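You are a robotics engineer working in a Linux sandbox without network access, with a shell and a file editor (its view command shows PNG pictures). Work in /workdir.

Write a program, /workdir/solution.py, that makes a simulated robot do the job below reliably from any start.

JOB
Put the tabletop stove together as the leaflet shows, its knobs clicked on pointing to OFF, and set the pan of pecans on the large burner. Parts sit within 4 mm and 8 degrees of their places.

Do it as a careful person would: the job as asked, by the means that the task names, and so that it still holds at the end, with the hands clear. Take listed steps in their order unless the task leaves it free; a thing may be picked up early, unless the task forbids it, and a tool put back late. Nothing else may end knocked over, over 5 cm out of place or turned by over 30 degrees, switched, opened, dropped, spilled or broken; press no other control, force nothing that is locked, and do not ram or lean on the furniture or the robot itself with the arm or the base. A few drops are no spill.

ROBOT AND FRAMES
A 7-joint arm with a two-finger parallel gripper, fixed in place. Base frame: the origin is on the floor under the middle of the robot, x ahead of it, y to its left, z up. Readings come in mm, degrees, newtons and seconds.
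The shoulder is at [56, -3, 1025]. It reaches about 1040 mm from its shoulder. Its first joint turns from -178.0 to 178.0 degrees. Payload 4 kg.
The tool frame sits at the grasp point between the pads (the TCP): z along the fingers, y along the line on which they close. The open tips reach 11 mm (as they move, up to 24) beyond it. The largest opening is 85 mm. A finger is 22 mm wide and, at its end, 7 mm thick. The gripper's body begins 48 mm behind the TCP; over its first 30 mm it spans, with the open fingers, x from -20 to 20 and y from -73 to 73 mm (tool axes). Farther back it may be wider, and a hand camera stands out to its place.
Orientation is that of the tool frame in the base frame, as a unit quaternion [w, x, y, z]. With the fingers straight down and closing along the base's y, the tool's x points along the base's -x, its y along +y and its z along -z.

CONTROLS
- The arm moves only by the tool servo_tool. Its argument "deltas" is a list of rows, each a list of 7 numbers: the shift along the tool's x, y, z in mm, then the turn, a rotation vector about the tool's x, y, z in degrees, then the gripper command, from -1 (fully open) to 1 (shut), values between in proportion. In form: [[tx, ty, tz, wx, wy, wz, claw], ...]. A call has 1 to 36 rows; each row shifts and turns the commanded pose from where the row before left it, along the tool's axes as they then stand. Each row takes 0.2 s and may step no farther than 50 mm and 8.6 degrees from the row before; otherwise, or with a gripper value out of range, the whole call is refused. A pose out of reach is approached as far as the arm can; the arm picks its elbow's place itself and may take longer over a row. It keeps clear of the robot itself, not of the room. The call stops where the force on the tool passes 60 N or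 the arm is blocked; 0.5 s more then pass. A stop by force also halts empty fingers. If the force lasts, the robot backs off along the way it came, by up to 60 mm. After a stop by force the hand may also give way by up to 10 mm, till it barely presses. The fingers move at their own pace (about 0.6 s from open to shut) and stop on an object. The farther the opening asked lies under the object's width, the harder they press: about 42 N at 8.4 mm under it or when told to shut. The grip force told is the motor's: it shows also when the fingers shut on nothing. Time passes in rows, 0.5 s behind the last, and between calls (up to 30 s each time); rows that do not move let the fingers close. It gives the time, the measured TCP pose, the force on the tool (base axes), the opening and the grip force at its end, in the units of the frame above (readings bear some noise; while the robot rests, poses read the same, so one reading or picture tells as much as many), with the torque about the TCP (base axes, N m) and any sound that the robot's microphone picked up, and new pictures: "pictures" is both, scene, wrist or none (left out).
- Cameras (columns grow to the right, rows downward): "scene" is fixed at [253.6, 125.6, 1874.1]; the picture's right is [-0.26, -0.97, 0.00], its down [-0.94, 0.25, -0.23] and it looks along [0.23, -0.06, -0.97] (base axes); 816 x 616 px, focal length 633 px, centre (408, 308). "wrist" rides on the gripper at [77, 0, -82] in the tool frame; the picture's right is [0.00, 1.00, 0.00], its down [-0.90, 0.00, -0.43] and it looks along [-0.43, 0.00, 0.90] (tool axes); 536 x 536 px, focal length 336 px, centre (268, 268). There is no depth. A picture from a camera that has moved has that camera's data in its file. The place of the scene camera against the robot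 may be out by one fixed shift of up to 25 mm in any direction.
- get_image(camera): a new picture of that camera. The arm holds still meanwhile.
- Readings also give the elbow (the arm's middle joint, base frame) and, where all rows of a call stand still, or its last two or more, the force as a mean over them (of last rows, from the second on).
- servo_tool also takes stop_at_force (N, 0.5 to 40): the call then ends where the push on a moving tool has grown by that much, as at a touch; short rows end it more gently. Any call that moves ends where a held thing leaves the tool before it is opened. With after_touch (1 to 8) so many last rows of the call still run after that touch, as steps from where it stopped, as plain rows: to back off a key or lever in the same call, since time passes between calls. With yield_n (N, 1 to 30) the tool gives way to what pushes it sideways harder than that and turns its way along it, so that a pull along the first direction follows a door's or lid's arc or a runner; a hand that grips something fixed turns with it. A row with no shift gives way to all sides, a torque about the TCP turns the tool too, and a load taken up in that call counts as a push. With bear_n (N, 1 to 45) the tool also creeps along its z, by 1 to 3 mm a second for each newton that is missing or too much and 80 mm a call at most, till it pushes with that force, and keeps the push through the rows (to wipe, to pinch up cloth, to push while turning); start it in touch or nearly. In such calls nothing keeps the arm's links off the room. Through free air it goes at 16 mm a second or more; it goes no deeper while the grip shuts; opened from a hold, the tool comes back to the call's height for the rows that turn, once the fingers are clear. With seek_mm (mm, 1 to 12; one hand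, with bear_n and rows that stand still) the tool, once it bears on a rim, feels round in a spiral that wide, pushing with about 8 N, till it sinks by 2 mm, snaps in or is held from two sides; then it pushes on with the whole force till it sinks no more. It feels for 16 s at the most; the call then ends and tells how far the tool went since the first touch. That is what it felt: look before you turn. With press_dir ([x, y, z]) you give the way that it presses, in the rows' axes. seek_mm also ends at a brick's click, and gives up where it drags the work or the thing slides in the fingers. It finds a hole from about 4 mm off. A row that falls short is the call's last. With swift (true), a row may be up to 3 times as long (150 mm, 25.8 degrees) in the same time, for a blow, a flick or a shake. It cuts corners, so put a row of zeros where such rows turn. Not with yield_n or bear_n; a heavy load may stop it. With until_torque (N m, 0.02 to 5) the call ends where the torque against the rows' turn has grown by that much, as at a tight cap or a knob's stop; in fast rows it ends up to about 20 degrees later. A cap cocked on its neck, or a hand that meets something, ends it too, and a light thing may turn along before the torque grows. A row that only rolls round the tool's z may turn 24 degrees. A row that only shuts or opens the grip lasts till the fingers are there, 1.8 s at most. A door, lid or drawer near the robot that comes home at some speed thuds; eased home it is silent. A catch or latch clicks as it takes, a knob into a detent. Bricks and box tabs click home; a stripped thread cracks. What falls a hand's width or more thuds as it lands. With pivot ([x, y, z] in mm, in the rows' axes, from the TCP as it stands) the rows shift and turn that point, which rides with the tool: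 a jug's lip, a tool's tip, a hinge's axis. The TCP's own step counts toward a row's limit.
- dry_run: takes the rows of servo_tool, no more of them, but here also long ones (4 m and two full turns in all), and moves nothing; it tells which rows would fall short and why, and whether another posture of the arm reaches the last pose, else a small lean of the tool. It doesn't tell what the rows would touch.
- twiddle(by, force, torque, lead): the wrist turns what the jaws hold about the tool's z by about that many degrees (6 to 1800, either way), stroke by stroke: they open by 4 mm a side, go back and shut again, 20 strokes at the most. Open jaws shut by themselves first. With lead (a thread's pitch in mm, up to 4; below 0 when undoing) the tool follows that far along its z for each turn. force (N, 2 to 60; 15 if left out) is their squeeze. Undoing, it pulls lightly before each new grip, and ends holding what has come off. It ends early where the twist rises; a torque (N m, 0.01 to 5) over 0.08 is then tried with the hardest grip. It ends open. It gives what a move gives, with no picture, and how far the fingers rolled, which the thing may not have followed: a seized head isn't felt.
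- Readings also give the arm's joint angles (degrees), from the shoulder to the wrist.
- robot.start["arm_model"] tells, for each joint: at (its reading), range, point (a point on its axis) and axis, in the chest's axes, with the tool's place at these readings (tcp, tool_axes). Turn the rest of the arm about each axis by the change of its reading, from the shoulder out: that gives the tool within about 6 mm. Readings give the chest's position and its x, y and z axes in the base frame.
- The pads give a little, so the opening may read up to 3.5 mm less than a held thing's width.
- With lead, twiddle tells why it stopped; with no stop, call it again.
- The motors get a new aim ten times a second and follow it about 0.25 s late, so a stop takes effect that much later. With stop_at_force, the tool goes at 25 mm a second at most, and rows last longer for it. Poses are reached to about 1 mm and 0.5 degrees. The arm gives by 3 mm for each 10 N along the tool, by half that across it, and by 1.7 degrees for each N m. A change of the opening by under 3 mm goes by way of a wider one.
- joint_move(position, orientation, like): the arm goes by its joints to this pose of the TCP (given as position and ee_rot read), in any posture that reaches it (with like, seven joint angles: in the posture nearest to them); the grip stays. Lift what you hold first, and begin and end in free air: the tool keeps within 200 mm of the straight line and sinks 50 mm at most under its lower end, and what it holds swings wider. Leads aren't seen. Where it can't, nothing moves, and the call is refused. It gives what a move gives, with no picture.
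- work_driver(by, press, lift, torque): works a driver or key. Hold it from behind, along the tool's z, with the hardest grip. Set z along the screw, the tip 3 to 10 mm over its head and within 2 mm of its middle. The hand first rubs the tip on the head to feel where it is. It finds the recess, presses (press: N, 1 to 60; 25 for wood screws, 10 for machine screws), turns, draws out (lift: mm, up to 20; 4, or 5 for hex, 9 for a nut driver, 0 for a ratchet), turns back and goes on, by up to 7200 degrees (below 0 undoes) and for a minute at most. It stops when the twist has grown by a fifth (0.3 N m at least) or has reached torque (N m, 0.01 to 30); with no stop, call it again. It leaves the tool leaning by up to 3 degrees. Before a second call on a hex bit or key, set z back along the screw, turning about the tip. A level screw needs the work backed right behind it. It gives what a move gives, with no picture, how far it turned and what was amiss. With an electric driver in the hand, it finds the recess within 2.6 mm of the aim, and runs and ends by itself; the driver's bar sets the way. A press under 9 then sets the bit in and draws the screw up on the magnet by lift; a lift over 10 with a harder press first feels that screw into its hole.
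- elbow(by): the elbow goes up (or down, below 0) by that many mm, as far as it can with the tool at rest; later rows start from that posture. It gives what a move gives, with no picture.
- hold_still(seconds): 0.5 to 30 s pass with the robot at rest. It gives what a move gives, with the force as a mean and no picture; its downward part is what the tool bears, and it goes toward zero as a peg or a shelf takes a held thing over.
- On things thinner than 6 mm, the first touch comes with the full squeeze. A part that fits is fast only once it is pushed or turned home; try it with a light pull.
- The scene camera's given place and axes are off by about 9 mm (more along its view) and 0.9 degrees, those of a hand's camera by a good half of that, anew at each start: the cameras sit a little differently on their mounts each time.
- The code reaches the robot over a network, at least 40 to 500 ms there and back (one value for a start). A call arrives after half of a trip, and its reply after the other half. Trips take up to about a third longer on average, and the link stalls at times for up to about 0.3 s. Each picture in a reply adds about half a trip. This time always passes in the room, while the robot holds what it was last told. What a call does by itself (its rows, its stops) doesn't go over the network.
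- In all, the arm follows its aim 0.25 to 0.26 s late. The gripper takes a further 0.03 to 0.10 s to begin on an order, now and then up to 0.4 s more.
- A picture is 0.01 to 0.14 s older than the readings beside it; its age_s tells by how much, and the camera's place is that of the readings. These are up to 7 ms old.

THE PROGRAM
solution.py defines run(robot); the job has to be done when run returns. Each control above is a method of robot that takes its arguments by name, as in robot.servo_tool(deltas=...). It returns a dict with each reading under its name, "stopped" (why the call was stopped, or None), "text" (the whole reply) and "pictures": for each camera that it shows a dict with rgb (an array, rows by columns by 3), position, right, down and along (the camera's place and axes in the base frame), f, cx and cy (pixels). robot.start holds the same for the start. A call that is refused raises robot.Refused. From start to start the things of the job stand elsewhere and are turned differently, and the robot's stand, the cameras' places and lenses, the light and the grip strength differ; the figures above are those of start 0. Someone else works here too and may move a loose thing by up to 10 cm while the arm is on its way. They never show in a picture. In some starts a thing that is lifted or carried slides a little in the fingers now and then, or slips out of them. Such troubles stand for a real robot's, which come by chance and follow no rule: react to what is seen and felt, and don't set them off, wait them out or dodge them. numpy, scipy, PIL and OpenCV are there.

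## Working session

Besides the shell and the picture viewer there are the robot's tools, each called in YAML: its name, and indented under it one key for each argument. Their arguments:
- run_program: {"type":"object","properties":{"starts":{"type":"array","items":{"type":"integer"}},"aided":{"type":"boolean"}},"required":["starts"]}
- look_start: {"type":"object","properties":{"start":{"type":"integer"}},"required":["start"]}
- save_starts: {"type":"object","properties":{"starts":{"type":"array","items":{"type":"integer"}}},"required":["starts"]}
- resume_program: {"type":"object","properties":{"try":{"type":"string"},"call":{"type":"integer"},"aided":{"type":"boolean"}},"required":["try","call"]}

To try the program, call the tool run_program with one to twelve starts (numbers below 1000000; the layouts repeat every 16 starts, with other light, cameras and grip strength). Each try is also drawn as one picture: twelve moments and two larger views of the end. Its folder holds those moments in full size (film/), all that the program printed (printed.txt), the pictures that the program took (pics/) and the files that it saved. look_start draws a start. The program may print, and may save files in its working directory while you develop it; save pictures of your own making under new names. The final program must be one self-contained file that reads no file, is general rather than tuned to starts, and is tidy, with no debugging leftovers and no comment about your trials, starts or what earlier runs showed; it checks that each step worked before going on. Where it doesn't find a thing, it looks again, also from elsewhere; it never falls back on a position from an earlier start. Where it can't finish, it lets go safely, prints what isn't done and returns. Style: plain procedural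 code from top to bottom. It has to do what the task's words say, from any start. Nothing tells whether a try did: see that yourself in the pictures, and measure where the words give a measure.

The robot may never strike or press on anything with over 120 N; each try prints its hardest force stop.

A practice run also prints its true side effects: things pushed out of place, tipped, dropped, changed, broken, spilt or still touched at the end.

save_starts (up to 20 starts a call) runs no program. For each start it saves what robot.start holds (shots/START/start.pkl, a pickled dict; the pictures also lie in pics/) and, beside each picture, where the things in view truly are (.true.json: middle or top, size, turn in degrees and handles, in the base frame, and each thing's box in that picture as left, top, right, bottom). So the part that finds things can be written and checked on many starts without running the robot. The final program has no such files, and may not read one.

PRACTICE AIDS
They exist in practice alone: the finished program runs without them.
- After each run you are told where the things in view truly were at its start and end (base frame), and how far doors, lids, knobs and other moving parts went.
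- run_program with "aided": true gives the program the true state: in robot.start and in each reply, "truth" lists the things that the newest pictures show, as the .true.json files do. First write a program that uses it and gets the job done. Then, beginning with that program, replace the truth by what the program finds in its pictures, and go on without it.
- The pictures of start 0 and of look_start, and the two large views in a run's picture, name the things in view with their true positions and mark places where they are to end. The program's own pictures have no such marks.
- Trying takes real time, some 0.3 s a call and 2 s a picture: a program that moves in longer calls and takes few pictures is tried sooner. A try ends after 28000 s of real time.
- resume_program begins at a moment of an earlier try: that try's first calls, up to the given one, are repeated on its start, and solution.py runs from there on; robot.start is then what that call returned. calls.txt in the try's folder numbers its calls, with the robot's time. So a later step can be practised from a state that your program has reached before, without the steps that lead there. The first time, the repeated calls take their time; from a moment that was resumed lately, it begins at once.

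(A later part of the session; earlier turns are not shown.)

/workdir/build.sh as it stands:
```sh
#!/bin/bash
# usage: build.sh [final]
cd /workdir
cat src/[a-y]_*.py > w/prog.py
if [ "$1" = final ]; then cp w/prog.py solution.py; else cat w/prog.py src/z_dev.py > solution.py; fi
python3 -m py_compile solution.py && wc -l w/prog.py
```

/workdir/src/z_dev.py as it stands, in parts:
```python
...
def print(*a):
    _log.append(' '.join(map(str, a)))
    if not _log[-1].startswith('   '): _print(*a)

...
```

```bash
cd /workdir && cp -r src src_bak6 && ./build.sh final && cp solution.py w/final_v2.py && grep -c "_D\.\|truth" solution.py; awk 'length>100' solution.py | wc -l; python -m pyflakes solution.py 2>&1 | head
```

```text
1688 w/prog.py
0
0
python3.13: No module named pyflakes
```

run_program:
  starts: [20000,21009,22018,23027,24036,25045,26054,27063,28072,29081,30090,31099]

```text
start 20000: the program ran to its end; ended at 729 s after 271 calls; force stops 0; side effects: none; picture: runs/037_start20000/film.png
truly, at the start (base frame, mm): tabletop stove middle [514.0, -40.0, 787.0], turned -89.0 degrees; large burner base middle [515.0, 294.0, 753.0], turned 166.0 degrees; large flame ring middle [430.0, 454.0, 749.0], turned -32.0 degrees; large burner cap middle [409.0, 253.0, 747.0], turned -94.0 degrees; burner grate middle [673.0, 329.0, 769.0], turned 9.0 degrees; small burner base middle [528.0, -433.0, 753.0], turned -100.0 degrees; small flame ring middle [389.0, -385.0, 749.0], turned 99.0 degrees; small burner cap middle [626.0, -353.0, 747.0], turned -83.0 degrees; burner grate middle [793.0, -378.0, 769.0], turned -55.0 degrees; pecan pan middle [794.0, -107.0, 781.0], turned 93.0 degrees; stove knob middle [514.0, 430.0,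 752.0], turned 18.0 degrees; stove knob middle [472.0, -350.0, 752.0], turned 89.0 degrees
truly, at the end (base frame, mm): tabletop stove middle [514.0, -40.0, 787.0], turned -89.0 degrees; burner grate middle [554.0, 60.0, 835.0], turned -89.0 degrees; small burner base middle [556.0, -139.0, 819.0], turned -90.0 degrees; small flame ring middle [555.0, -140.0, 835.0], turned 145.0 degrees; small burner cap middle [555.0, -139.0, 845.0], turned -68.0 degrees; burner grate middle [556.0, -140.0, 835.0], turned 1.0 degrees; pecan pan middle [579.0, 112.0, 905.0], turned 64.0 degrees; stove knob middle [416.0, 59.0, 821.0], turned -90.0 degrees; stove knob middle [419.0, -141.0, 821.0], turned -90.0 degrees
Again: the grate has slipped out of the fingers.
The stove is together and the pan stands on the large burner.

start 21009: the program ran to its end; ended at 653 s after 253 calls; force stops 0; side effects: none; picture: runs/037_start21009/film.png
truly, at the start (base frame, mm): tabletop stove middle [513.0, -67.0, 787.0], turned -89.0 degrees; large burner base middle [521.0, 201.0, 753.0], turned -101.0 degrees; large flame ring middle [503.0, 400.0, 749.0], turned 149.0 degrees; large burner cap middle [436.0, 306.0, 747.0], turned -100.0 degrees; burner grate middle [726.0, 252.0, 769.0], turned -78.0 degrees; small burner base middle [448.0, -347.0, 753.0], turned -92.0 degrees; small flame ring middle [403.0, -517.0, 749.0], turned 147.0 degrees; small burner cap middle [538.0, -342.0, 747.0], turned -81.0 degrees; burner grate middle [560.0, -510.0, 769.0], turned 30.0 degrees; pecan pan middle [789.0, -164.0, 781.0], turned -90.0 degrees; stove knob middle [432.0, 219.0, 752.0], turned -172.0 degrees; stove knob middle [611.0, -348.0, 752.0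], turned -112.0 degrees
truly, at the end (base frame, mm): tabletop stove middle [513.0, -67.0, 787.0], turned -89.0 degrees; burner grate middle [552.0, 33.0, 835.0], turned -179.0 degrees; small burner base middle [555.0, -167.0, 819.0], turned -90.0 degrees; small flame ring middle [554.0, -167.0, 835.0], turned 163.0 degrees; small burner cap middle [554.0, -167.0, 845.0], turned -50.0 degrees; burner grate middle [555.0, -167.0, 835.0], turned 1.0 degrees; pecan pan middle [578.0, 84.0, 905.0], turned 64.0 degrees; stove knob middle [415.0, 31.0, 821.0], turned -90.0 degrees; stove knob middle [417.0, -169.0, 821.0], turned -88.0 degrees
Again: the large burner base has slipped out of the fingers.
The stove is together and the pan stands on the large burner.

start 22018: the program ran to its end; ended at 635 s after 246 calls; force stops 0; side effects: none; picture: runs/037_start22018/film.png
truly, at the start (base frame, mm): tabletop stove middle [422.0, 22.0, 787.0], turned 83.0 degrees; large burner base middle [364.0, 309.0, 753.0], turned -97.0 degrees; large flame ring middle [456.0, 510.0, 749.0], turned -139.0 degrees; large burner cap middle [277.0, 407.0, 747.0], turned 100.0 degrees; burner grate middle [620.0, 377.0, 769.0], turned -16.0 degrees; small burner base middle [405.0, -263.0, 753.0], turned -92.0 degrees; small flame ring middle [355.0, -447.0, 749.0], turned -98.0 degrees; small burner cap middle [424.0, -361.0, 747.0], turned -85.0 degrees; burner grate middle [581.0, -355.0, 769.0], turned -8.0 degrees; pecan pan middle [708.0, -74.0, 781.0], turned -97.0 degrees; stove knob middle [479.0, 427.0, 752.0], turned 48.0 degrees; stove knob middle [292.0, -267.0, 752.0], turned -68.0 degrees
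truly, at the end (base frame, mm): tabletop stove middle [422.0, 22.0, 787.0], turned 83.0 degrees; burner grate middle [396.0, 126.0, 835.0], turned -7.0 degrees; small burner base middle [395.0, 126.0, 819.0], turned 83.0 degrees; small flame ring middle [396.0, 126.0, 835.0], turned -32.0 degrees; small burner cap middle [396.0, 126.0, 845.0], turned -18.0 degrees; burner grate middle [370.0, -72.0, 835.0], turned -7.0 degrees; pecan pan middle [336.0, -117.0, 905.0], turned -127.0 degrees; stove knob middle [531.0, 108.0, 821.0], turned 83.0 degrees; stove knob middle [505.0, -90.0, 821.0], turned 83.0 degrees
Again: the small flame ring is not between the fingers.
The stove is together and the pan stands on the large burner.

start 23027: the program ran to its end; ended at 571 s after 234 calls; force stops 0; side effects: none; picture: runs/037_start23027/film.png
truly, at the start (base frame, mm): tabletop stove middle [516.0, -132.0, 787.0], turned -90.0 degrees; large burner base middle [437.0, 147.0, 753.0], turned -42.0 degrees; large flame ring middle [508.0, 327.0, 749.0], turned -137.0 degrees; large burner cap middle [406.0, 288.0, 747.0], turned -30.0 degrees; burner grate middle [712.0, 234.0, 769.0], turned 77.0 degrees; small burner base middle [488.0, -397.0, 753.0], turned -79.0 degrees; small flame ring middle [434.0, -543.0, 749.0], turned 115.0 degrees; small burner cap middle [510.0, -487.0, 747.0], turned -103.0 degrees; burner grate middle [684.0, -493.0, 769.0], turned 149.0 degrees; pecan pan middle [838.0, -240.0, 781.0], turned 28.0 degrees; stove knob middle [567.0, 131.0, 752.0], turned -170.0 degrees; stove knob middle [404.0, -409.0, 752.0], turned -55.0 degrees
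truly, at the end (base frame, mm): tabletop stove middle [516.0, -132.0, 787.0], turned -90.0 degrees; burner grate middle [556.0, -31.0, 835.0], turned 0.0 degrees; small burner base middle [556.0, -232.0, 819.0], turned -90.0 degrees; small flame ring middle [556.0, -232.0, 835.0], turned 159.0 degrees; small burner cap middle [556.0, -232.0, 845.0], turned -87.0 degrees; burner grate middle [556.0, -232.0, 835.0], turned -180.0 degrees; pecan pan middle [584.0, 18.0, 905.0], turned 59.0 degrees; stove knob middle [419.0, -32.0, 821.0], turned -91.0 degrees; stove knob middle [419.0, -232.0, 821.0], turned -90.0 degrees
The stove is together and the pan stands on the large burner.

start 24036: the program ran to its end; ended at 618 s after 239 calls; force stops 0; side effects: none; picture: runs/037_start24036/film.png
truly, at the start (base frame, mm): tabletop stove middle [427.0, -123.0, 787.0], turned -86.0 degrees; large burner base middle [723.0, -128.0, 753.0], turned 66.0 degrees; large flame ring middle [390.0, 139.0, 749.0], turned -113.0 degrees; large burner cap middle [355.0, 248.0, 747.0], turned -75.0 degrees; burner grate middle [543.0, 298.0, 769.0], turned -2.0 degrees; small burner base middle [350.0, -621.0, 753.0], turned 117.0 degrees; small flame ring middle [473.0, -572.0, 749.0], turned 20.0 degrees; small burner cap middle [374.0, -379.0, 747.0], turned 49.0 degrees; burner grate middle [522.0, -433.0, 769.0], turned -90.0 degrees; pecan pan middle [701.0, -339.0, 781.0], turned -95.0 degrees; stove knob middle [298.0, 131.0, 752.0], turned -105.0 degrees; stove knob middle [343.0, -453.0, 752.0], turned 173.0 degrees
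truly, at the end (base frame, mm): tabletop stove middle [427.0, -123.0, 787.0], turned -86.0 degrees; burner grate middle [461.0, -20.0, 835.0], turned 4.0 degrees; small burner base middle [474.0, -221.0, 819.0], turned -87.0 degrees; small flame ring middle [474.0, -220.0, 835.0], turned 84.0 degrees; small burner cap middle [473.0, -221.0, 845.0], turned 112.0 degrees; burner grate middle [475.0, -221.0, 835.0], turned 4.0 degrees; pecan pan middle [489.0, 30.0, 905.0], turned 62.0 degrees; stove knob middle [324.0, -30.0, 821.0], turned -86.0 degrees; stove knob middle [337.0, -229.0, 821.0], turned -86.0 degrees
The stove is together and the pan stands on the large burner.

start 25045: the program ran to its end; ended at 700 s after 276 calls; force stops 0; side effects: none; picture: runs/037_start25045/film.png
truly, at the start (base frame, mm): tabletop stove middle [464.0, -125.0, 787.0], turned -89.0 degrees; large burner base middle [464.0, 145.0, 753.0], turned 81.0 degrees; large flame ring middle [371.0, 295.0, 749.0], turned 178.0 degrees; large burner cap middle [475.0, 298.0, 747.0], turned -41.0 degrees; burner grate middle [647.0, 240.0, 769.0], turned 69.0 degrees; small burner base middle [424.0, -418.0, 753.0], turned -82.0 degrees; small flame ring middle [439.0, -511.0, 749.0], turned 43.0 degrees; small burner cap middle [538.0, -473.0, 747.0], turned -135.0 degrees; burner grate middle [714.0, -483.0, 769.0], turned -79.0 degrees; pecan pan middle [787.0, -176.0, 781.0], turned 17.0 degrees; stove knob middle [377.0, 130.0, 752.0], turned -93.0 degrees; stove knob middle [344.0, -560.0, 752.0], turned 172.0 degrees
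truly, at the end (base frame, mm): tabletop stove middle [464.0, -125.0, 787.0], turned -89.0 degrees; burner grate middle [504.0, -24.0, 835.0], turned 1.0 degrees; small burner base middle [505.0, -225.0, 819.0], turned -90.0 degrees; small flame ring middle [505.0, -224.0, 835.0], turned 89.0 degrees; small burner cap middle [505.0, -224.0, 845.0], turned -166.0 degrees; burner grate middle [505.0, -225.0, 835.0], turned 0.0 degrees; pecan pan middle [529.0, 26.0, 905.0], turned 64.0 degrees; stove knob middle [366.0, -26.0, 821.0], turned -89.0 degrees; stove knob middle [368.0, -226.0, 821.0], turned -89.0 degrees
Again: the small burner cap has slipped out of the fingers.
The stove is together and the pan stands on the large burner.

start 26054: the program ran to its end; ended at 618 s after 247 calls; force stops 0; side effects: none; picture: runs/037_start26054/film.png
truly, at the start (base frame, mm): tabletop stove middle [486.0, -115.0, 787.0], turned -90.0 degrees; large burner base middle [443.0, 156.0, 753.0], turned -95.0 degrees; large flame ring middle [446.0, 340.0, 749.0], turned 125.0 degrees; large burner cap middle [423.0, 244.0, 747.0], turned -99.0 degrees; burner grate middle [607.0, 215.0, 769.0], turned -173.0 degrees; small burner base middle [472.0, -447.0, 753.0], turned -70.0 degrees; small flame ring middle [482.0, -550.0, 749.0], turned 76.0 degrees; small burner cap middle [348.0, -432.0, 747.0], turned -69.0 degrees; burner grate middle [642.0, -570.0, 769.0], turned 76.0 degrees; pecan pan middle [792.0, -197.0, 781.0], turned -1.0 degrees; stove knob middle [333.0, 192.0, 752.0], turned -1.0 degrees; stove knob middle [366.0, -593.0, 752.0], turned 69.0 degrees
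truly, at the end (base frame, mm): tabletop stove middle [486.0, -115.0, 787.0], turned -90.0 degrees; burner grate middle [527.0, -15.0, 835.0], turned -180.0 degrees; small burner base middle [527.0, -215.0, 819.0], turned -91.0 degrees; small flame ring middle [526.0, -215.0, 835.0], turned 106.0 degrees; small burner cap middle [527.0, -216.0, 845.0], turned -39.0 degrees; burner grate middle [528.0, -216.0, 835.0], turned 0.0 degrees; pecan pan middle [558.0, 32.0, 905.0], turned 56.0 degrees; stove knob middle [389.0, -16.0, 821.0], turned -89.0 degrees; stove knob middle [390.0, -216.0, 821.0], turned -91.0 degrees
Again: the large flame ring is not between the fingers.
The stove is together and the pan stands on the large burner.

start 27063: the program ran to its end; ended at 625 s after 248 calls; force stops 0; side effects: none; picture: runs/037_start27063/film.png
truly, at the start (base frame, mm): tabletop stove middle [469.0, -37.0, 787.0], turned -92.0 degrees; large burner base middle [447.0, 246.0, 753.0], turned -2.0 degrees; large flame ring middle [471.0, 419.0, 749.0], turned -139.0 degrees; large burner cap middle [379.0, 366.0, 747.0], turned -102.0 degrees; burner grate middle [641.0, 387.0, 769.0], turned -144.0 degrees; small burner base middle [445.0, -302.0, 753.0], turned -94.0 degrees; small flame ring middle [427.0, -419.0, 749.0], turned -12.0 degrees; small burner cap middle [335.0, -439.0, 747.0], turned -15.0 degrees; burner grate middle [623.0, -421.0, 769.0], turned 172.0 degrees; pecan pan middle [799.0, -128.0, 781.0], turned -47.0 degrees; stove knob middle [346.0, 241.0, 752.0], turned 28.0 degrees; stove knob middle [362.0, -312.0, 752.0], turned 45.0 degrees
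truly, at the end (base frame, mm): tabletop stove middle [469.0, -37.0, 787.0], turned -92.0 degrees; large burner base middle [513.0, 62.0, 819.0], turned -92.0 degrees; large flame ring middle [513.0, 62.0, 835.0], turned -171.0 degrees; burner grate middle [514.0, 62.0, 835.0], turned -92.0 degrees; small burner base middle [506.0, -138.0, 819.0], turned -92.0 degrees; small flame ring middle [505.0, -138.0, 835.0], turned 31.0 degrees; small burner cap middle [506.0, -139.0, 845.0], turned 8.0 degrees; burner grate middle [506.0, -138.0, 835.0], turned -92.0 degrees; pecan pan middle [544.0, 110.0, 905.0], turned 58.0 degrees; stove knob middle [376.0, 67.0, 821.0], turned -92.0 degrees; stove knob middle [369.0, -133.0, 821.0], turned -91.0 degrees
Again: the small burner cap is not between the fingers.
The stove is together and the pan stands on the large burner.

start 28072: the program ran to its end; ended at 734 s after 283 calls; force stops 0; side effects: none; picture: runs/037_start28072/film.png
truly, at the start (base frame, mm): tabletop stove middle [430.0, 75.0, 787.0], turned -90.0 degrees; large burner base middle [408.0, 412.0, 753.0], turned -2.0 degrees; large flame ring middle [408.0, 528.0, 749.0], turned 17.0 degrees; large burner cap middle [289.0, 475.0, 747.0], turned -171.0 degrees; burner grate middle [555.0, 448.0, 769.0], turned -7.0 degrees; small burner base middle [429.0, -202.0, 753.0], turned -31.0 degrees; small flame ring middle [300.0, -204.0, 749.0], turned 25.0 degrees; small burner cap middle [423.0, -444.0, 747.0], turned 99.0 degrees; burner grate middle [618.0, -362.0, 769.0], turned -102.0 degrees; pecan pan middle [732.0, -25.0, 781.0], turned -13.0 degrees; stove knob middle [298.0, 319.0, 752.0], turned 61.0 degrees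; stove knob middle [527.0, -194.0, 752.0], turned 69.0 degrees
truly, at the end (base frame, mm): tabletop stove middle [430.0, 75.0, 787.0], turned -90.0 degrees; large burner base middle [471.0, 175.0, 819.0], turned -90.0 degrees; large flame ring middle [470.0, 175.0, 835.0], turned -2.0 degrees; burner grate middle [471.0, 175.0, 835.0], turned 0.0 degrees; small burner base middle [471.0, -25.0, 819.0], turned -90.0 degrees; small flame ring middle [470.0, -24.0, 835.0], turned 71.0 degrees; small burner cap middle [470.0, -25.0, 845.0], turned 127.0 degrees; burner grate middle [470.0, -24.0, 835.0], turned -90.0 degrees; pecan pan middle [499.0, 226.0, 905.0], turned 59.0 degrees; stove knob middle [333.0, 175.0, 821.0], turned -89.0 degrees; stove knob middle [333.0, -25.0, 821.0], turned -90.0 degrees
Again: the small burner cap is not between the fingers.
Again: the grate has slipped out of the fingers.
Again: the grate has slipped out of the fingers.
The stove is together and the pan stands on the large burner.

start 29081: the program ran to its end; ended at 673 s after 249 calls; force stops 0; side effects: none; picture: runs/037_start29081/film.png
truly, at the start (base frame, mm): tabletop stove middle [427.0, -82.0, 787.0], turned -88.0 degrees; large burner base middle [434.0, 218.0, 753.0], turned -87.0 degrees; large flame ring middle [456.0, 364.0, 749.0], turned -180.0 degrees; large burner cap middle [368.0, 323.0, 747.0], turned 155.0 degrees; burner grate middle [612.0, 353.0, 769.0], turned -159.0 degrees; small burner base middle [447.0, -365.0, 753.0], turned 170.0 degrees; small flame ring middle [452.0, -489.0, 749.0], turned 157.0 degrees; small burner cap middle [289.0, -427.0, 747.0], turned 31.0 degrees; burner grate middle [630.0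, -443.0, 769.0], turned -107.0 degrees; pecan pan middle [703.0, -148.0, 781.0], turned -98.0 degrees; stove knob middle [286.0, 254.0, 752.0], turned 96.0 degrees; stove knob middle [285.0, -551.0, 752.0], turned 60.0 degrees
truly, at the end (base frame, mm): tabletop stove middle [427.0, -82.0, 787.0], turned -88.0 degrees; burner grate middle [463.0, 19.0, 835.0], turned -178.0 degrees; small burner base middle [471.0, -180.0, 819.0], turned -88.0 degrees; small flame ring middle [470.0, -179.0, 835.0], turned -156.0 degrees; small burner cap middle [470.0, -179.0, 845.0], turned 63.0 degrees; burner grate middle [470.0, -180.0, 835.0], turned 2.0 degrees; pecan pan middle [489.0, 71.0, 905.0], turned 63.0 degrees; stove knob middle [325.0, 14.0, 821.0], turned -88.0 degrees; stove knob middle [334.0, -186.0, 821.0], turned -88.0 degrees
Again: the grate has slipped out of the fingers.
The stove is together and the pan stands on the large burner.

start 30090: the program ran to its end; ended at 573 s after 236 calls; force stops 0; side effects: none; picture: runs/037_start30090/film.png
truly, at the start (base frame, mm): tabletop stove middle [439.0, -18.0, 787.0], turned -89.0 degrees; large burner base middle [402.0, 256.0, 753.0], turned -99.0 degrees; large flame ring middle [402.0, 373.0, 749.0], turned 70.0 degrees; large burner cap middle [318.0, 401.0, 747.0], turned 90.0 degrees; burner grate middle [569.0, 328.0, 769.0], turned 24.0 degrees; small burner base middle [323.0, -319.0, 753.0], turned -96.0 degrees; small flame ring middle [448.0, -495.0, 749.0], turned -23.0 degrees; small burner cap middle [424.0, -414.0, 747.0], turned 5.0 degrees; burner grate middle [557.0, -364.0, 769.0], turned -89.0 degrees; pecan pan middle [753.0, -105.0, 781.0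], turned 52.0 degrees; stove knob middle [308.0, 239.0, 752.0], turned -113.0 degrees; stove knob middle [413.0, -269.0, 752.0], turned -151.0 degrees
truly, at the end (base frame, mm): tabletop stove middle [439.0, -18.0, 787.0], turned -89.0 degrees; burner grate middle [478.0, 82.0, 835.0], turned 1.0 degrees; small burner base middle [480.0, -117.0, 819.0], turned -90.0 degrees; small flame ring middle [480.0, -117.0, 835.0], turned 38.0 degrees; small burner cap middle [479.0, -117.0, 845.0], turned 5.0 degrees; burner grate middle [481.0, -117.0, 835.0], turned -89.0 degrees; pecan pan middle [505.0, 134.0, 905.0], turned 62.0 degrees; stove knob middle [340.0, 81.0, 821.0], turned -88.0 degrees; stove knob middle [343.0, -119.0, 821.0], turned -88.0 degrees
The stove is together and the pan stands on the large burner.

start 31099: the program ran to its end; ended at 720 s after 256 calls; force stops 0; side effects: none; picture: runs/037_start31099/film.png
truly, at the start (base frame, mm): tabletop stove middle [425.0, -17.0, 787.0], turned -89.0 degrees; large burner base middle [413.0, 278.0, 753.0], turned -116.0 degrees; large flame ring middle [382.0, 416.0, 749.0], turned -26.0 degrees; large burner cap middle [286.0, 391.0, 747.0], turned 176.0 degrees; burner grate middle [591.0, 406.0, 769.0], turned 67.0 degrees; small burner base middle [346.0, -335.0, 753.0], turned 97.0 degrees; small flame ring middle [476.0, -447.0, 749.0], turned -46.0 degrees; small burner cap middle [522.0, -298.0, 747.0], turned -116.0 degrees; burner grate middle [686.0, -388.0, 769.0], turned -83.0 degrees; pecan pan middle [704.0, -137.0, 781.0], turned -69.0 degrees; stove knob middle [305.0, 270.0, 752.0], turned -113.0 degrees; stove knob middle [367.0, -454.0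, 752.0], turned -54.0 degrees
truly, at the end (base frame, mm): tabletop stove middle [425.0, -17.0, 787.0], turned -89.0 degrees; burner grate middle [463.0, 84.0, 835.0], turned 1.0 degrees; small burner base middle [468.0, -116.0, 819.0], turned -89.0 degrees; small flame ring middle [468.0, -116.0, 835.0], turned -15.0 degrees; small burner cap middle [468.0, -117.0, 845.0], turned -85.0 degrees; burner grate middle [468.0, -116.0, 835.0], turned -89.0 degrees; pecan pan middle [492.0, 134.0, 905.0], turned 60.0 degrees; stove knob middle [326.0, 81.0, 821.0], turned -90.0 degrees; stove knob middle [330.0, -119.0, 821.0], turned -88.0 degrees
Again: the large burner base has slipped out of the fingers.
The stove is together and the pan stands on the large burner.
```

```bash
cd /workdir && ls runs/037_start20000 runs/037_start20000/film | head -40; python - <<'EOF'
import numpy as np
# stove(x,y,yaw), pan(x,y,yaw), knobs, grates  -- copied from the end lists of run 037
R={
20000:((514,-40,-89),(579,112,64),[(416,59,-90),(419,-141,-90)],[(554,60,-89),(556,-140,1)]),
21009:((513,-67,-89),(578,84,64),[(415,31,-90),(417,-169,-88)],[(552,33,-179),(555,-167,1)]),
22018:((422,22,83),(336,-117,-127),[(505,-90,83),(531,108,83)],[(370,-72,-7),(396,126,-7)]),
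23027:((516,-132,-90),(584,18,59),[(419,-32,-91),(419,-232,-90)],[(556,-31,0),(556,-232,-180)]),
24036:((427,-123,-86),(489,30,62),[(324,-30,-86),(337,-229,-86)],[(461,-20,4),(475,-221,4)]),
25045:((464,-125,-89),(529,26,64),[(366,-26,-89),(368,-226,-89)],[(504,-24,1),(505,-225,0)]),
26054:((486,-115,-90),(558,32,56),[(389,-16,-89),(390,-216,-91)],[(527,-15,-180),(528,-216,0)]),
27063:((469,-37,-92),(544,110,58),[(376,67,-92),(369,-133,-91)],[(514,62,-92),(506,-138,-92)]),
28072:((430,75,-90),(499,226,59),[(333,175,-89),(333,-25,-90)],[(471,175,0),(470,-24,-90)]),
29081:((427,-82,-88),(489,71,63),[(325,14,-88),(334,-186,-88)],[(463,19,-178),(470,-180,2)]),
30090:((439,-18,-89),(505,134,62),[(340,81,-88),(343,-119,-88)],[(478,82,1),(481,-117,-89)]),
31099:((425,-17,-89),(492,134,60),[(326,81,-90),(330,-119,-88)],[(463,84,1),(468,-116,-89)]),
}
def rot(a): a=np.radians(a); return np.array([[np.cos(a),-np.sin(a)],[np.sin(a),np.cos(a)]])
w=lambda a,p:(a+p/2)%p-p/2
for s,(st,pan,kn,gr) in R.items():
    at=lambda p:np.array(st[:2])+rot(st[2]+90)@p
    bowl=np.array(pan[:2])-rot(pan[2])@(57.5,0)
    print(s,'pan %.1f'%np.linalg.norm(bowl-at((40,100))),
      'knobs',[(round(float(np.linalg.norm(k[:2]-at((-97,y)))),1),w(k[2]-st[2],360)) for k,y in zip(kn,(100,-100))],
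      'grates',[(round(float(np.linalg.norm(k[:2]-at((40,y)))),1),w(k[2]-st[2],90)) for k,y in zip(gr,(100,-100))])
EOF
```

```text
runs/037_start20000:
calls.txt
film
film.png
pics
printed.txt
solution.py

runs/037_start20000/film:
00_0s.png
01_26s.png
02_64s.png
03_92s.png
04_123s.png
05_158s.png
06_218s.png
07_276s.png
08_346s.png
09_432s.png
10_603s.png
11_729s.png
20000 pan 1.6 knobs [(1.0, -1.0), (0.7, -1.0)] grates [(1.9, 0.0), (0.8, 0.0)]
21009 pan 2.1 knobs [(0.8, -1.0), (0.8, 1.0)] grates [(1.0, 0.0), (0.8, 0.0)]
22018 pan 1.4 knobs [(1.4, 0.0), (1.5, 0.0)] grates [(0.4, 0.0), (1.5, 0.0)]
23027 pan 1.8 knobs [(0.0, -1.0), (0.0, 0.0)] grates [(1.0, 0.0), (0.0, 0.0)]
24036 pan 2.1 knobs [(0.7, 0.0), (0.6, 0.0)] grates [(1.2, 0.0), (1.5, 0.0)]
25045 pan 2.1 knobs [(1.0, 0.0), (1.0, 0.0)] grates [(1.8, 0.0), (1.0, -1.0)]
26054 pan 0.7 knobs [(1.0, 1.0), (1.4, -1.0)] grates [(1.0, 0.0), (2.2, 0.0)]
27063 pan 1.1 knobs [(0.8, 0.0), (0.7, 1.0)] grates [(1.6, 0.0), (0.6, 0.0)]
28072 pan 1.8 knobs [(0.0, 1.0), (0.0, 0.0)] grates [(1.0, 0.0), (1.0, 0.0)]
29081 pan 0.7 knobs [(1.7, 0.0), (0.8, 0.0)] grates [(0.6, 0.0), (0.7, 0.0)]
30090 pan 0.9 knobs [(0.8, 1.0), (1.0, 1.0)] grates [(1.0, 0.0), (0.4, 0.0)]
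31099 pan 0.5 knobs [(0.4, -1.0), (0.4, 1.0)] grates [(0.4, 0.0), (1.3, 0.0)]
```

View /workdir/runs/037_start28072/film.png

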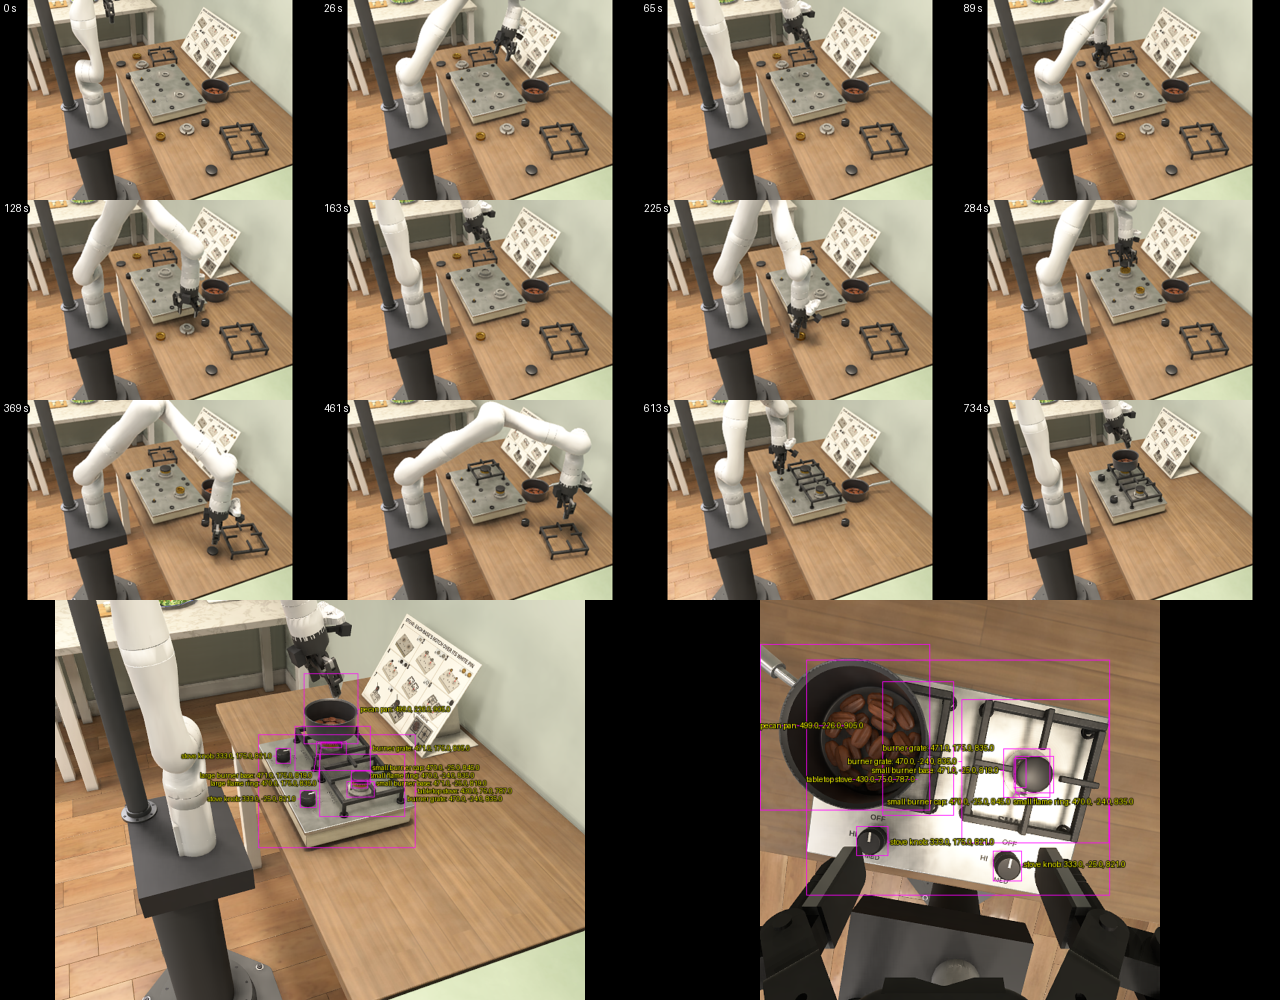

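run_program:
  starts: [40012,41021,42030,43039,44003,45010,46020,47045,48012,49021,50030,51039]

```text
start 40012: the program ran to its end; ended at 589 s after 227 calls; force stops 0; side effects: none; picture: runs/038_start40012/film.png
truly, at the start (base frame, mm): tabletop stove middle [416.0, -65.0, 787.0], turned -90.0 degrees; large burner base middle [411.0, 226.0, 753.0], turned -98.0 degrees; large flame ring middle [397.0, 362.0, 749.0], turned 15.0 degrees; large burner cap middle [288.0, 322.0, 747.0], turned 163.0 degrees; burner grate middle [567.0, 305.0, 769.0], turned -174.0 degrees; small burner base middle [408.0, -384.0, 753.0], turned -3.0 degrees; small flame ring middle [380.0, -472.0, 749.0], turned -96.0 degrees; small burner cap middle [332.0, -551.0, 747.0], turned -163.0 degrees; burner grate middle [577.0, -465.0, 769.0], turned 40.0 degrees; pecan pan middle [675.0, -168.0, 781.0], turned 88.0 degrees; stove knob middle [271.0, 191.0, 752.0], turned 83.0 degrees; stove knob middle [300.0, -373.0, 752.0], turned -76.0 degrees; stove leaflet middle [800.0, 233.0, 873.0], turned -93.0 degrees
truly, at the end (base frame, mm): tabletop stove middle [416.0, -65.0, 787.0], turned -90.0 degrees; large burner base middle [454.0, 36.0, 819.0], turned -89.0 degrees; burner grate middle [454.0, 35.0, 835.0], turned -180.0 degrees; small burner base middle [457.0, -165.0, 819.0], turned -89.0 degrees; small flame ring middle [457.0, -164.0, 835.0], turned -50.0 degrees; small burner cap middle [457.0, -164.0, 845.0], turned -117.0 degrees; burner grate middle [457.0, -165.0, 835.0], turned 0.0 degrees; pecan pan middle [482.0, 86.0, 905.0], turned 61.0 degrees; stove knob middle [318.0, 34.0, 821.0], turned -90.0 degrees; stove knob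 middle [320.0, -166.0, 821.0], turned -89.0 degrees
The stove is together and the pan stands on the large burner.

start 41021: the program ran to its end; ended at 600 s after 229 calls; force stops 0; side effects: none; picture: runs/038_start41021/film.png
truly, at the start (base frame, mm): tabletop stove middle [580.0, -25.0, 787.0], turned -90.0 degrees; large burner base middle [558.0, 278.0, 753.0], turned -95.0 degrees; large flame ring middle [573.0, 378.0, 749.0], turned -10.0 degrees; large burner cap middle [453.0, 273.0, 747.0], turned -97.0 degrees; burner grate middle [714.0, 297.0, 769.0], turned -82.0 degrees; small burner base middle [596.0, -326.0, 753.0], turned -131.0 degrees; small flame ring middle [552.0, -423.0, 749.0], turned 13.0 degrees; small burner cap middle [451.0, -338.0, 747.0], turned -38.0 degrees; burner grate middle [795.0, -364.0, 769.0], turned 167.0 degrees; pecan pan middle [898.0, -146.0, 781.0], turned -18.0 degrees; stove knob middle [486.0, 379.0, 752.0], turned -166.0 degrees; stove knob middle [470.0, -267.0, 752.0], turned -77.0 degrees
truly, at the end (base frame, mm): tabletop stove middle [580.0, -25.0, 787.0], turned -90.0 degrees; burner grate middle [620.0, 75.0, 835.0], turned 180.0 degrees; small burner base middle [621.0, -125.0, 819.0], turned -90.0 degrees; small flame ring middle [620.0, -125.0, 835.0], turned 44.0 degrees; small burner cap middle [621.0, -125.0, 845.0], turned 7.0 degrees; burner grate middle [620.0, -126.0, 835.0], turned 90.0 degrees; pecan pan middle [650.0, 123.0, 905.0], turned 60.0 degrees; stove knob middle [483.0, 75.0, 821.0], turned -90.0 degrees; stove knob middle [483.0, -125.0, 821.0], turned -90.0 degrees
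The stove is together and the pan stands on the large burner.

start 42030: the program ran to its end; ended at 561 s after 226 calls; force stops 0; side effects: none; picture: runs/038_start42030/film.png
truly, at the start (base frame, mm): tabletop stove middle [480.0, 25.0, 787.0], turned -90.0 degrees; large burner base middle [438.0, 302.0, 753.0], turned -85.0 degrees; large flame ring middle [461.0, 507.0, 749.0], turned -14.0 degrees; large burner cap middle [327.0, 482.0, 747.0], turned 160.0 degrees; burner grate middle [639.0, 383.0, 769.0], turned 163.0 degrees; small burner base middle [511.0, -267.0, 753.0], turned -177.0 degrees; small flame ring middle [425.0, -414.0, 749.0], turned -3.0 degrees; small burner cap middle [542.0, -463.0, 747.0], turned -100.0 degrees; burner grate middle [675.0, -302.0, 769.0], turned 19.0 degrees; pecan pan middle [743.0, -55.0, 781.0], turned -89.0 degrees; stove knob middle [460.0, 428.0, 752.0], turned -116.0 degrees; stove knob middle [357.0, -426.0, 752.0], turned 15.0 degrees
truly, at the end (base frame, mm): tabletop stove middle [480.0, 25.0, 787.0], turned -90.0 degrees; burner grate middle [521.0, 125.0, 835.0], turned -180.0 degrees; small burner base middle [521.0, -75.0, 819.0], turned -89.0 degrees; small flame ring middle [521.0, -76.0, 835.0], turned 27.0 degrees; small burner cap middle [522.0, -76.0, 845.0], turned -71.0 degrees; burner grate middle [521.0, -76.0, 835.0], turned 0.0 degrees; pecan pan middle [549.0, 174.0, 905.0], turned 60.0 degrees; stove knob middle [383.0, 125.0, 821.0], turned -90.0 degrees; stove knob middle [383.0, -75.0, 821.0], turned -89.0 degrees
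The stove is together and the pan stands on the large burner.

start 43039: the program ran to its end; ended at 668 s after 247 calls; force stops 0; side effects: none; picture: runs/038_start43039/film.png
truly, at the start (base frame, mm): tabletop stove middle [425.0, -68.0, 787.0], turned -91.0 degrees; large burner base middle [404.0, 206.0, 753.0], turned -95.0 degrees; large flame ring middle [440.0, 361.0, 749.0], turned 86.0 degrees; large burner cap middle [356.0, 317.0, 747.0], turned 100.0 degrees; burner grate middle [598.0, 309.0, 769.0], turned 45.0 degrees; small burner base middle [314.0, -445.0, 753.0], turned -180.0 degrees; small flame ring middle [520.0, -482.0, 749.0], turned 29.0 degrees; small burner cap middle [431.0, -431.0, 747.0], turned -164.0 degrees; burner grate middle [677.0, -437.0, 769.0], turned 92.0 degrees; pecan pan middle [724.0, -217.0, 781.0], turned 5.0 degrees; stove knob middle [285.0, 208.0, 752.0], turned -71.0 degrees; stove knob middle [530.0, -333.0, 752.0], turned -29.0 degrees
truly, at the end (base frame, mm): tabletop stove middle [425.0, -68.0, 787.0], turned -91.0 degrees; burner grate middle [469.0, 31.0, 835.0], turned -1.0 degrees; small burner base middle [463.0, -169.0, 819.0], turned -91.0 degrees; small flame ring middle [463.0, -168.0, 835.0], turned 58.0 degrees; small burner cap middle [463.0, -169.0, 845.0], turned -136.0 degrees; burner grate middle [464.0, -169.0, 835.0], turned 89.0 degrees; pecan pan middle [499.0, 79.0, 905.0], turned 57.0 degrees; stove knob middle [331.0, 35.0, 821.0], turned -92.0 degrees; stove knob middle [326.0, -165.0, 821.0], turned -91.0 degrees
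Again: the knob is not between the fingers.
The stove is together and the pan stands on the large burner.

start 44003: the program ran to its end; ended at 831 s after 275 calls; force stops 0; side effects: none; picture: runs/038_start44003/film.png
truly, at the start (base frame, mm): tabletop stove middle [516.0, -132.0, 787.0], turned -90.0 degrees; large burner base middle [437.0, 146.0, 753.0], turned -42.0 degrees; large flame ring middle [508.0, 327.0, 749.0], turned -138.0 degrees; large burner cap middle [406.0, 288.0, 747.0], turned -30.0 degrees; burner grate middle [713.0, 233.0, 769.0], turned 77.0 degrees; small burner base middle [488.0, -397.0, 753.0], turned -79.0 degrees; small flame ring middle [434.0, -544.0, 749.0], turned 115.0 degrees; small burner cap middle [510.0, -487.0, 747.0], turned -103.0 degrees; burner grate middle [683.0, -494.0, 769.0], turned 149.0 degrees; pecan pan middle [838.0, -240.0, 781.0], turned 28.0 degrees; stove knob middle [567.0, 131.0, 752.0], turned -170.0 degrees; stove knob middle [404.0, -410.0, 752.0], turned -55.0 degrees
truly, at the end (base frame, mm): tabletop stove middle [516.0, -132.0, 787.0], turned -90.0 degrees; burner grate middle [556.0, -31.0, 835.0], turned 0.0 degrees; small burner base middle [556.0, -232.0, 819.0], turned -90.0 degrees; small flame ring middle [556.0, -232.0, 835.0], turned 159.0 degrees; small burner cap middle [557.0, -232.0, 845.0], turned -88.0 degrees; burner grate middle [555.0, -232.0, 835.0], turned -180.0 degrees; pecan pan middle [584.0, 18.0, 905.0], turned 60.0 degrees; stove knob middle [419.0, -32.0, 821.0], turned -91.0 degrees; stove knob middle [419.0, -232.0, 821.0], turned -90.0 degrees
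Again: the small burner base has slipped out of the fingers.
The stove is together and the pan stands on the large burner.

start 45010: the program ran to its end; ended at 698 s after 251 calls; force stops 0; side effects: none; picture: runs/038_start45010/film.png
truly, at the start (base frame, mm): tabletop stove middle [422.0, 22.0, 787.0], turned 83.0 degrees; large burner base middle [364.0, 309.0, 753.0], turned -97.0 degrees; large flame ring middle [456.0, 510.0, 749.0], turned -139.0 degrees; large burner cap middle [277.0, 407.0, 747.0], turned 100.0 degrees; burner grate middle [620.0, 377.0, 769.0], turned -16.0 degrees; small burner base middle [405.0, -263.0, 753.0], turned -92.0 degrees; small flame ring middle [355.0, -447.0, 749.0], turned -98.0 degrees; small burner cap middle [424.0, -361.0, 747.0], turned -85.0 degrees; burner grate middle [581.0, -355.0, 769.0], turned -8.0 degrees; pecan pan middle [708.0, -74.0, 781.0], turned -97.0 degrees; stove knob middle [479.0, 427.0, 752.0], turned 48.0 degrees; stove knob middle [292.0, -267.0, 752.0], turned -68.0 degrees
truly, at the end (base frame, mm): tabletop stove middle [422.0, 22.0, 787.0], turned 83.0 degrees; burner grate middle [396.0, 126.0, 835.0], turned -8.0 degrees; small burner base middle [395.0, 126.0, 819.0], turned 83.0 degrees; small flame ring middle [395.0, 127.0, 835.0], turned -29.0 degrees; small burner cap middle [396.0, 126.0, 845.0], turned -18.0 degrees; burner grate middle [370.0, -71.0, 835.0], turned -7.0 degrees; pecan pan middle [338.0, -119.0, 905.0], turned -125.0 degrees; stove knob middle [531.0, 108.0, 821.0], turned 83.0 degrees; stove knob middle [505.0, -90.0, 821.0], turned 84.0 degrees
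The stove is together and the pan stands on the large burner.

start 46020: the program ran to its end; ended at 1120 s after 349 calls; force stops 0; side effects: none; picture: runs/038_start46020/film.png
truly, at the start (base frame, mm): tabletop stove middle [427.0, -123.0, 787.0], turned -86.0 degrees; large burner base middle [723.0, -128.0, 753.0], turned 66.0 degrees; large flame ring middle [390.0, 139.0, 749.0], turned -113.0 degrees; large burner cap middle [355.0, 247.0, 747.0], turned -75.0 degrees; burner grate middle [543.0, 298.0, 769.0], turned -2.0 degrees; small burner base middle [349.0, -621.0, 753.0], turned 117.0 degrees; small flame ring middle [472.0, -573.0, 749.0], turned 20.0 degrees; small burner cap middle [373.0, -379.0, 747.0], turned 49.0 degrees; burner grate middle [522.0, -433.0, 769.0], turned -90.0 degrees; pecan pan middle [701.0, -339.0, 781.0], turned -95.0 degrees; stove knob middle [298.0, 131.0, 752.0], turned -105.0 degrees; stove knob middle [343.0, -454.0, 752.0], turned 173.0 degrees
truly, at the end (base frame, mm): tabletop stove middle [427.0, -123.0, 787.0], turned -86.0 degrees; burner grate middle [461.0, -21.0, 835.0], turned 4.0 degrees; small burner base middle [473.0, -221.0, 819.0], turned -87.0 degrees; small flame ring middle [473.0, -221.0, 835.0], turned 84.0 degrees; small burner cap middle [473.0, -221.0, 845.0], turned 98.0 degrees; burner grate middle [474.0, -221.0, 835.0], turned 4.0 degrees; pecan pan middle [490.0, 30.0, 905.0], turned 61.0 degrees; stove knob middle [324.0, -30.0, 821.0], turned -87.0 degrees; stove knob middle [337.0, -229.0, 821.0], turned -87.0 degrees
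Again: the fingers met something on the way to the small flame ring.
Again: the grate lay in the way of the small flame ring.
The stove is together and the pan stands on the large burner.

start 47045: the program ran to its end; ended at 649 s after 249 calls; force stops 0; side effects: none; picture: runs/038_start47045/film.png
truly, at the start (base frame, mm): tabletop stove middle [464.0, -125.0, 787.0], turned -89.0 degrees; large burner base middle [464.0, 145.0, 753.0], turned 81.0 degrees; large flame ring middle [371.0, 295.0, 749.0], turned 178.0 degrees; large burner cap middle [475.0, 298.0, 747.0], turned -41.0 degrees; burner grate middle [647.0, 240.0, 769.0], turned 69.0 degrees; small burner base middle [424.0, -418.0, 753.0], turned -82.0 degrees; small flame ring middle [439.0, -511.0, 749.0], turned 43.0 degrees; small burner cap middle [538.0, -473.0, 747.0], turned -135.0 degrees; burner grate middle [714.0, -483.0, 769.0], turned -79.0 degrees; pecan pan middle [787.0, -176.0, 781.0], turned 17.0 degrees; stove knob middle [377.0, 130.0, 752.0], turned -93.0 degrees; stove knob middle [344.0, -560.0, 752.0], turned 172.0 degrees
truly, at the end (base frame, mm): tabletop stove middle [464.0, -125.0, 787.0], turned -89.0 degrees; burner grate middle [503.0, -25.0, 835.0], turned 0.0 degrees; small burner base middle [505.0, -224.0, 819.0], turned -90.0 degrees; small flame ring middle [505.0, -225.0, 835.0], turned 89.0 degrees; small burner cap middle [505.0, -224.0, 845.0], turned -119.0 degrees; burner grate middle [506.0, -225.0, 835.0], turned 1.0 degrees; pecan pan middle [531.0, 24.0, 905.0], turned 60.0 degrees; stove knob middle [366.0, -26.0, 821.0], turned -90.0 degrees; stove knob middle [368.0, -226.0, 821.0], turned -89.0 degrees
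Again: the large flame ring is not between the fingers.
The stove is together and the pan stands on the large burner.

start 48012: the program ran to its end; ended at 638 s after 248 calls; force stops 0; side effects: none; picture: runs/038_start48012/film.png
truly, at the start (base frame, mm): tabletop stove middle [416.0, -65.0, 787.0], turned -90.0 degrees; large burner base middle [411.0, 226.0, 753.0], turned -98.0 degrees; large flame ring middle [396.0, 362.0, 749.0], turned 15.0 degrees; large burner cap middle [287.0, 322.0, 747.0], turned 163.0 degrees; burner grate middle [567.0, 305.0, 769.0], turned -174.0 degrees; small burner base middle [408.0, -384.0, 753.0], turned -3.0 degrees; small flame ring middle [380.0, -472.0, 749.0], turned -96.0 degrees; small burner cap middle [332.0, -551.0, 747.0], turned -163.0 degrees; burner grate middle [577.0, -465.0, 769.0], turned 41.0 degrees; pecan pan middle [675.0, -168.0, 781.0], turned 88.0 degrees; stove knob middle [271.0, 191.0, 752.0], turned 84.0 degrees
truly, at the end (base frame, mm): tabletop stove middle [416.0, -65.0, 787.0], turned -90.0 degrees; burner grate middle [455.0, 35.0, 835.0], turned -179.0 degrees; small burner base middle [457.0, -164.0, 819.0], turned -90.0 degrees; small flame ring middle [457.0, -164.0, 835.0], turned -50.0 degrees; small burner cap middle [457.0, -164.0, 845.0], turned -118.0 degrees; burner grate middle [458.0, -164.0, 835.0], turned 0.0 degrees; pecan pan middle [483.0, 87.0, 905.0], turned 61.0 degrees; stove knob middle [318.0, 35.0, 821.0], turned -89.0 degrees; stove knob middle [320.0, -165.0, 821.0], turned -89.0 degrees
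Again: the fingers met something on the way to the large burner cap.
The stove is together and the pan stands on the large burner.

start 49021: the program ran to its end; ended at 822 s after 300 calls; force stops 0; side effects: none; picture: runs/038_start49021/film.png
truly, at the start (base frame, mm): tabletop stove middle [580.0, -25.0, 787.0], turned -90.0 degrees; large burner base middle [558.0, 279.0, 753.0], turned -95.0 degrees; large flame ring middle [573.0, 378.0, 749.0], turned -10.0 degrees; large burner cap middle [453.0, 273.0, 747.0], turned -97.0 degrees; burner grate middle [713.0, 298.0, 769.0], turned -82.0 degrees; small burner base middle [596.0, -326.0, 753.0], turned -130.0 degrees; small flame ring middle [552.0, -423.0, 749.0], turned 13.0 degrees; small burner cap middle [451.0, -338.0, 747.0], turned -38.0 degrees; burner grate middle [795.0, -363.0, 769.0], turned 167.0 degrees; pecan pan middle [898.0, -146.0, 781.0], turned -18.0 degrees; stove knob middle [486.0, 379.0, 752.0], turned -166.0 degrees; stove knob middle [470.0, -267.0, 752.0], turned -77.0 degrees
truly, at the end (base frame, mm): tabletop stove middle [580.0, -25.0, 787.0], turned -90.0 degrees; large burner base middle [621.0, 75.0, 819.0], turned -90.0 degrees; large flame ring middle [620.0, 75.0, 835.0], turned 91.0 degrees; burner grate middle [621.0, 76.0, 835.0], turned 180.0 degrees; small burner base middle [621.0, -125.0, 819.0], turned -91.0 degrees; small flame ring middle [620.0, -125.0, 835.0], turned 44.0 degrees; small burner cap middle [621.0, -125.0, 845.0], turned 8.0 degrees; burner grate middle [620.0, -126.0, 835.0], turned 90.0 degrees; pecan pan middle [648.0, 124.0, 905.0], turned 61.0 degrees; stove knob middle [483.0, 75.0, 821.0], turned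 -90.0 degrees; stove knob middle [483.0, -125.0, 821.0], turned -89.0 degrees
Again: the fingers met something on the way to the large flame ring.
Again: the large flame ring has slipped out of the fingers.
Again: the large burner cap is not between the fingers.
Again: the grate has slipped out of the fingers.
The stove is together and the pan stands on the large burner.

start 50030: the program ran to its end; ended at 572 s after 235 calls; force stops 0; side effects: none; picture: runs/038_start50030/film.png
truly, at the start (base frame, mm): tabletop stove middle [480.0, 25.0, 787.0], turned -90.0 degrees; large burner base middle [438.0, 302.0, 753.0], turned -85.0 degrees; large flame ring middle [461.0, 507.0, 749.0], turned -14.0 degrees; large burner cap middle [327.0, 482.0, 747.0], turned 160.0 degrees; burner grate middle [639.0, 383.0, 769.0], turned 163.0 degrees; small burner base middle [511.0, -267.0, 753.0], turned -177.0 degrees; small flame ring middle [425.0, -414.0, 749.0], turned -3.0 degrees; small burner cap middle [542.0, -463.0, 747.0], turned -100.0 degrees; burner grate middle [675.0, -302.0, 769.0], turned 19.0 degrees; pecan pan middle [743.0, -55.0, 781.0], turned -89.0 degrees; stove knob middle [460.0, 428.0, 752.0], turned -116.0 degrees; stove knob middle [357.0, -426.0, 752.0], turned 15.0 degrees
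truly, at the end (base frame, mm): tabletop stove middle [480.0, 25.0, 787.0], turned -90.0 degrees; burner grate middle [520.0, 124.0, 835.0], turned -180.0 degrees; small burner base middle [520.0, -76.0, 819.0], turned -90.0 degrees; small flame ring middle [520.0, -75.0, 835.0], turned 27.0 degrees; small burner cap middle [520.0, -75.0, 845.0], turned -70.0 degrees; burner grate middle [520.0, -75.0, 835.0], turned 0.0 degrees; pecan pan middle [549.0, 176.0, 905.0], turned 61.0 degrees; stove knob middle [383.0, 125.0, 821.0], turned -91.0 degrees; stove knob middle [383.0, -75.0, 821.0], turned -90.0 degrees
The stove is together and the pan stands on the large burner.

start 51039: the program ran to its end; ended at 577 s after 230 calls; force stops 0; side effects: none; picture: runs/038_start51039/film.png
truly, at the start (base frame, mm): tabletop stove middle [425.0, -68.0, 787.0], turned -91.0 degrees; large burner base middle [404.0, 206.0, 753.0], turned -95.0 degrees; large flame ring middle [440.0, 361.0, 749.0], turned 86.0 degrees; large burner cap middle [356.0, 317.0, 747.0], turned 100.0 degrees; burner grate middle [598.0, 309.0, 769.0], turned 45.0 degrees; small burner base middle [314.0, -445.0, 753.0], turned -180.0 degrees; small flame ring middle [520.0, -482.0, 749.0], turned 29.0 degrees; small burner cap middle [431.0, -431.0, 747.0], turned -164.0 degrees; burner grate middle [677.0, -437.0, 769.0], turned 92.0 degrees; pecan pan middle [724.0, -217.0, 781.0], turned 5.0 degrees; stove knob middle [285.0, 208.0, 752.0], turned -71.0 degrees; stove knob middle [530.0, -333.0, 752.0], turned -29.0 degrees
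truly, at the end (base frame, mm): tabletop stove middle [425.0, -68.0, 787.0], turned -91.0 degrees; burner grate middle [469.0, 31.0, 835.0], turned -1.0 degrees; small burner base middle [463.0, -168.0, 819.0], turned -91.0 degrees; small flame ring middle [462.0, -168.0, 835.0], turned 60.0 degrees; small burner cap middle [462.0, -168.0, 845.0], turned -137.0 degrees; burner grate middle [464.0, -168.0, 835.0], turned 89.0 degrees; pecan pan middle [495.0, 81.0, 905.0], turned 62.0 degrees; stove knob middle [331.0, 35.0, 821.0], turned -92.0 degrees; stove knob middle [326.0, -165.0, 821.0], turned -91.0 degrees
The stove is together and the pan stands on the large burner.
```

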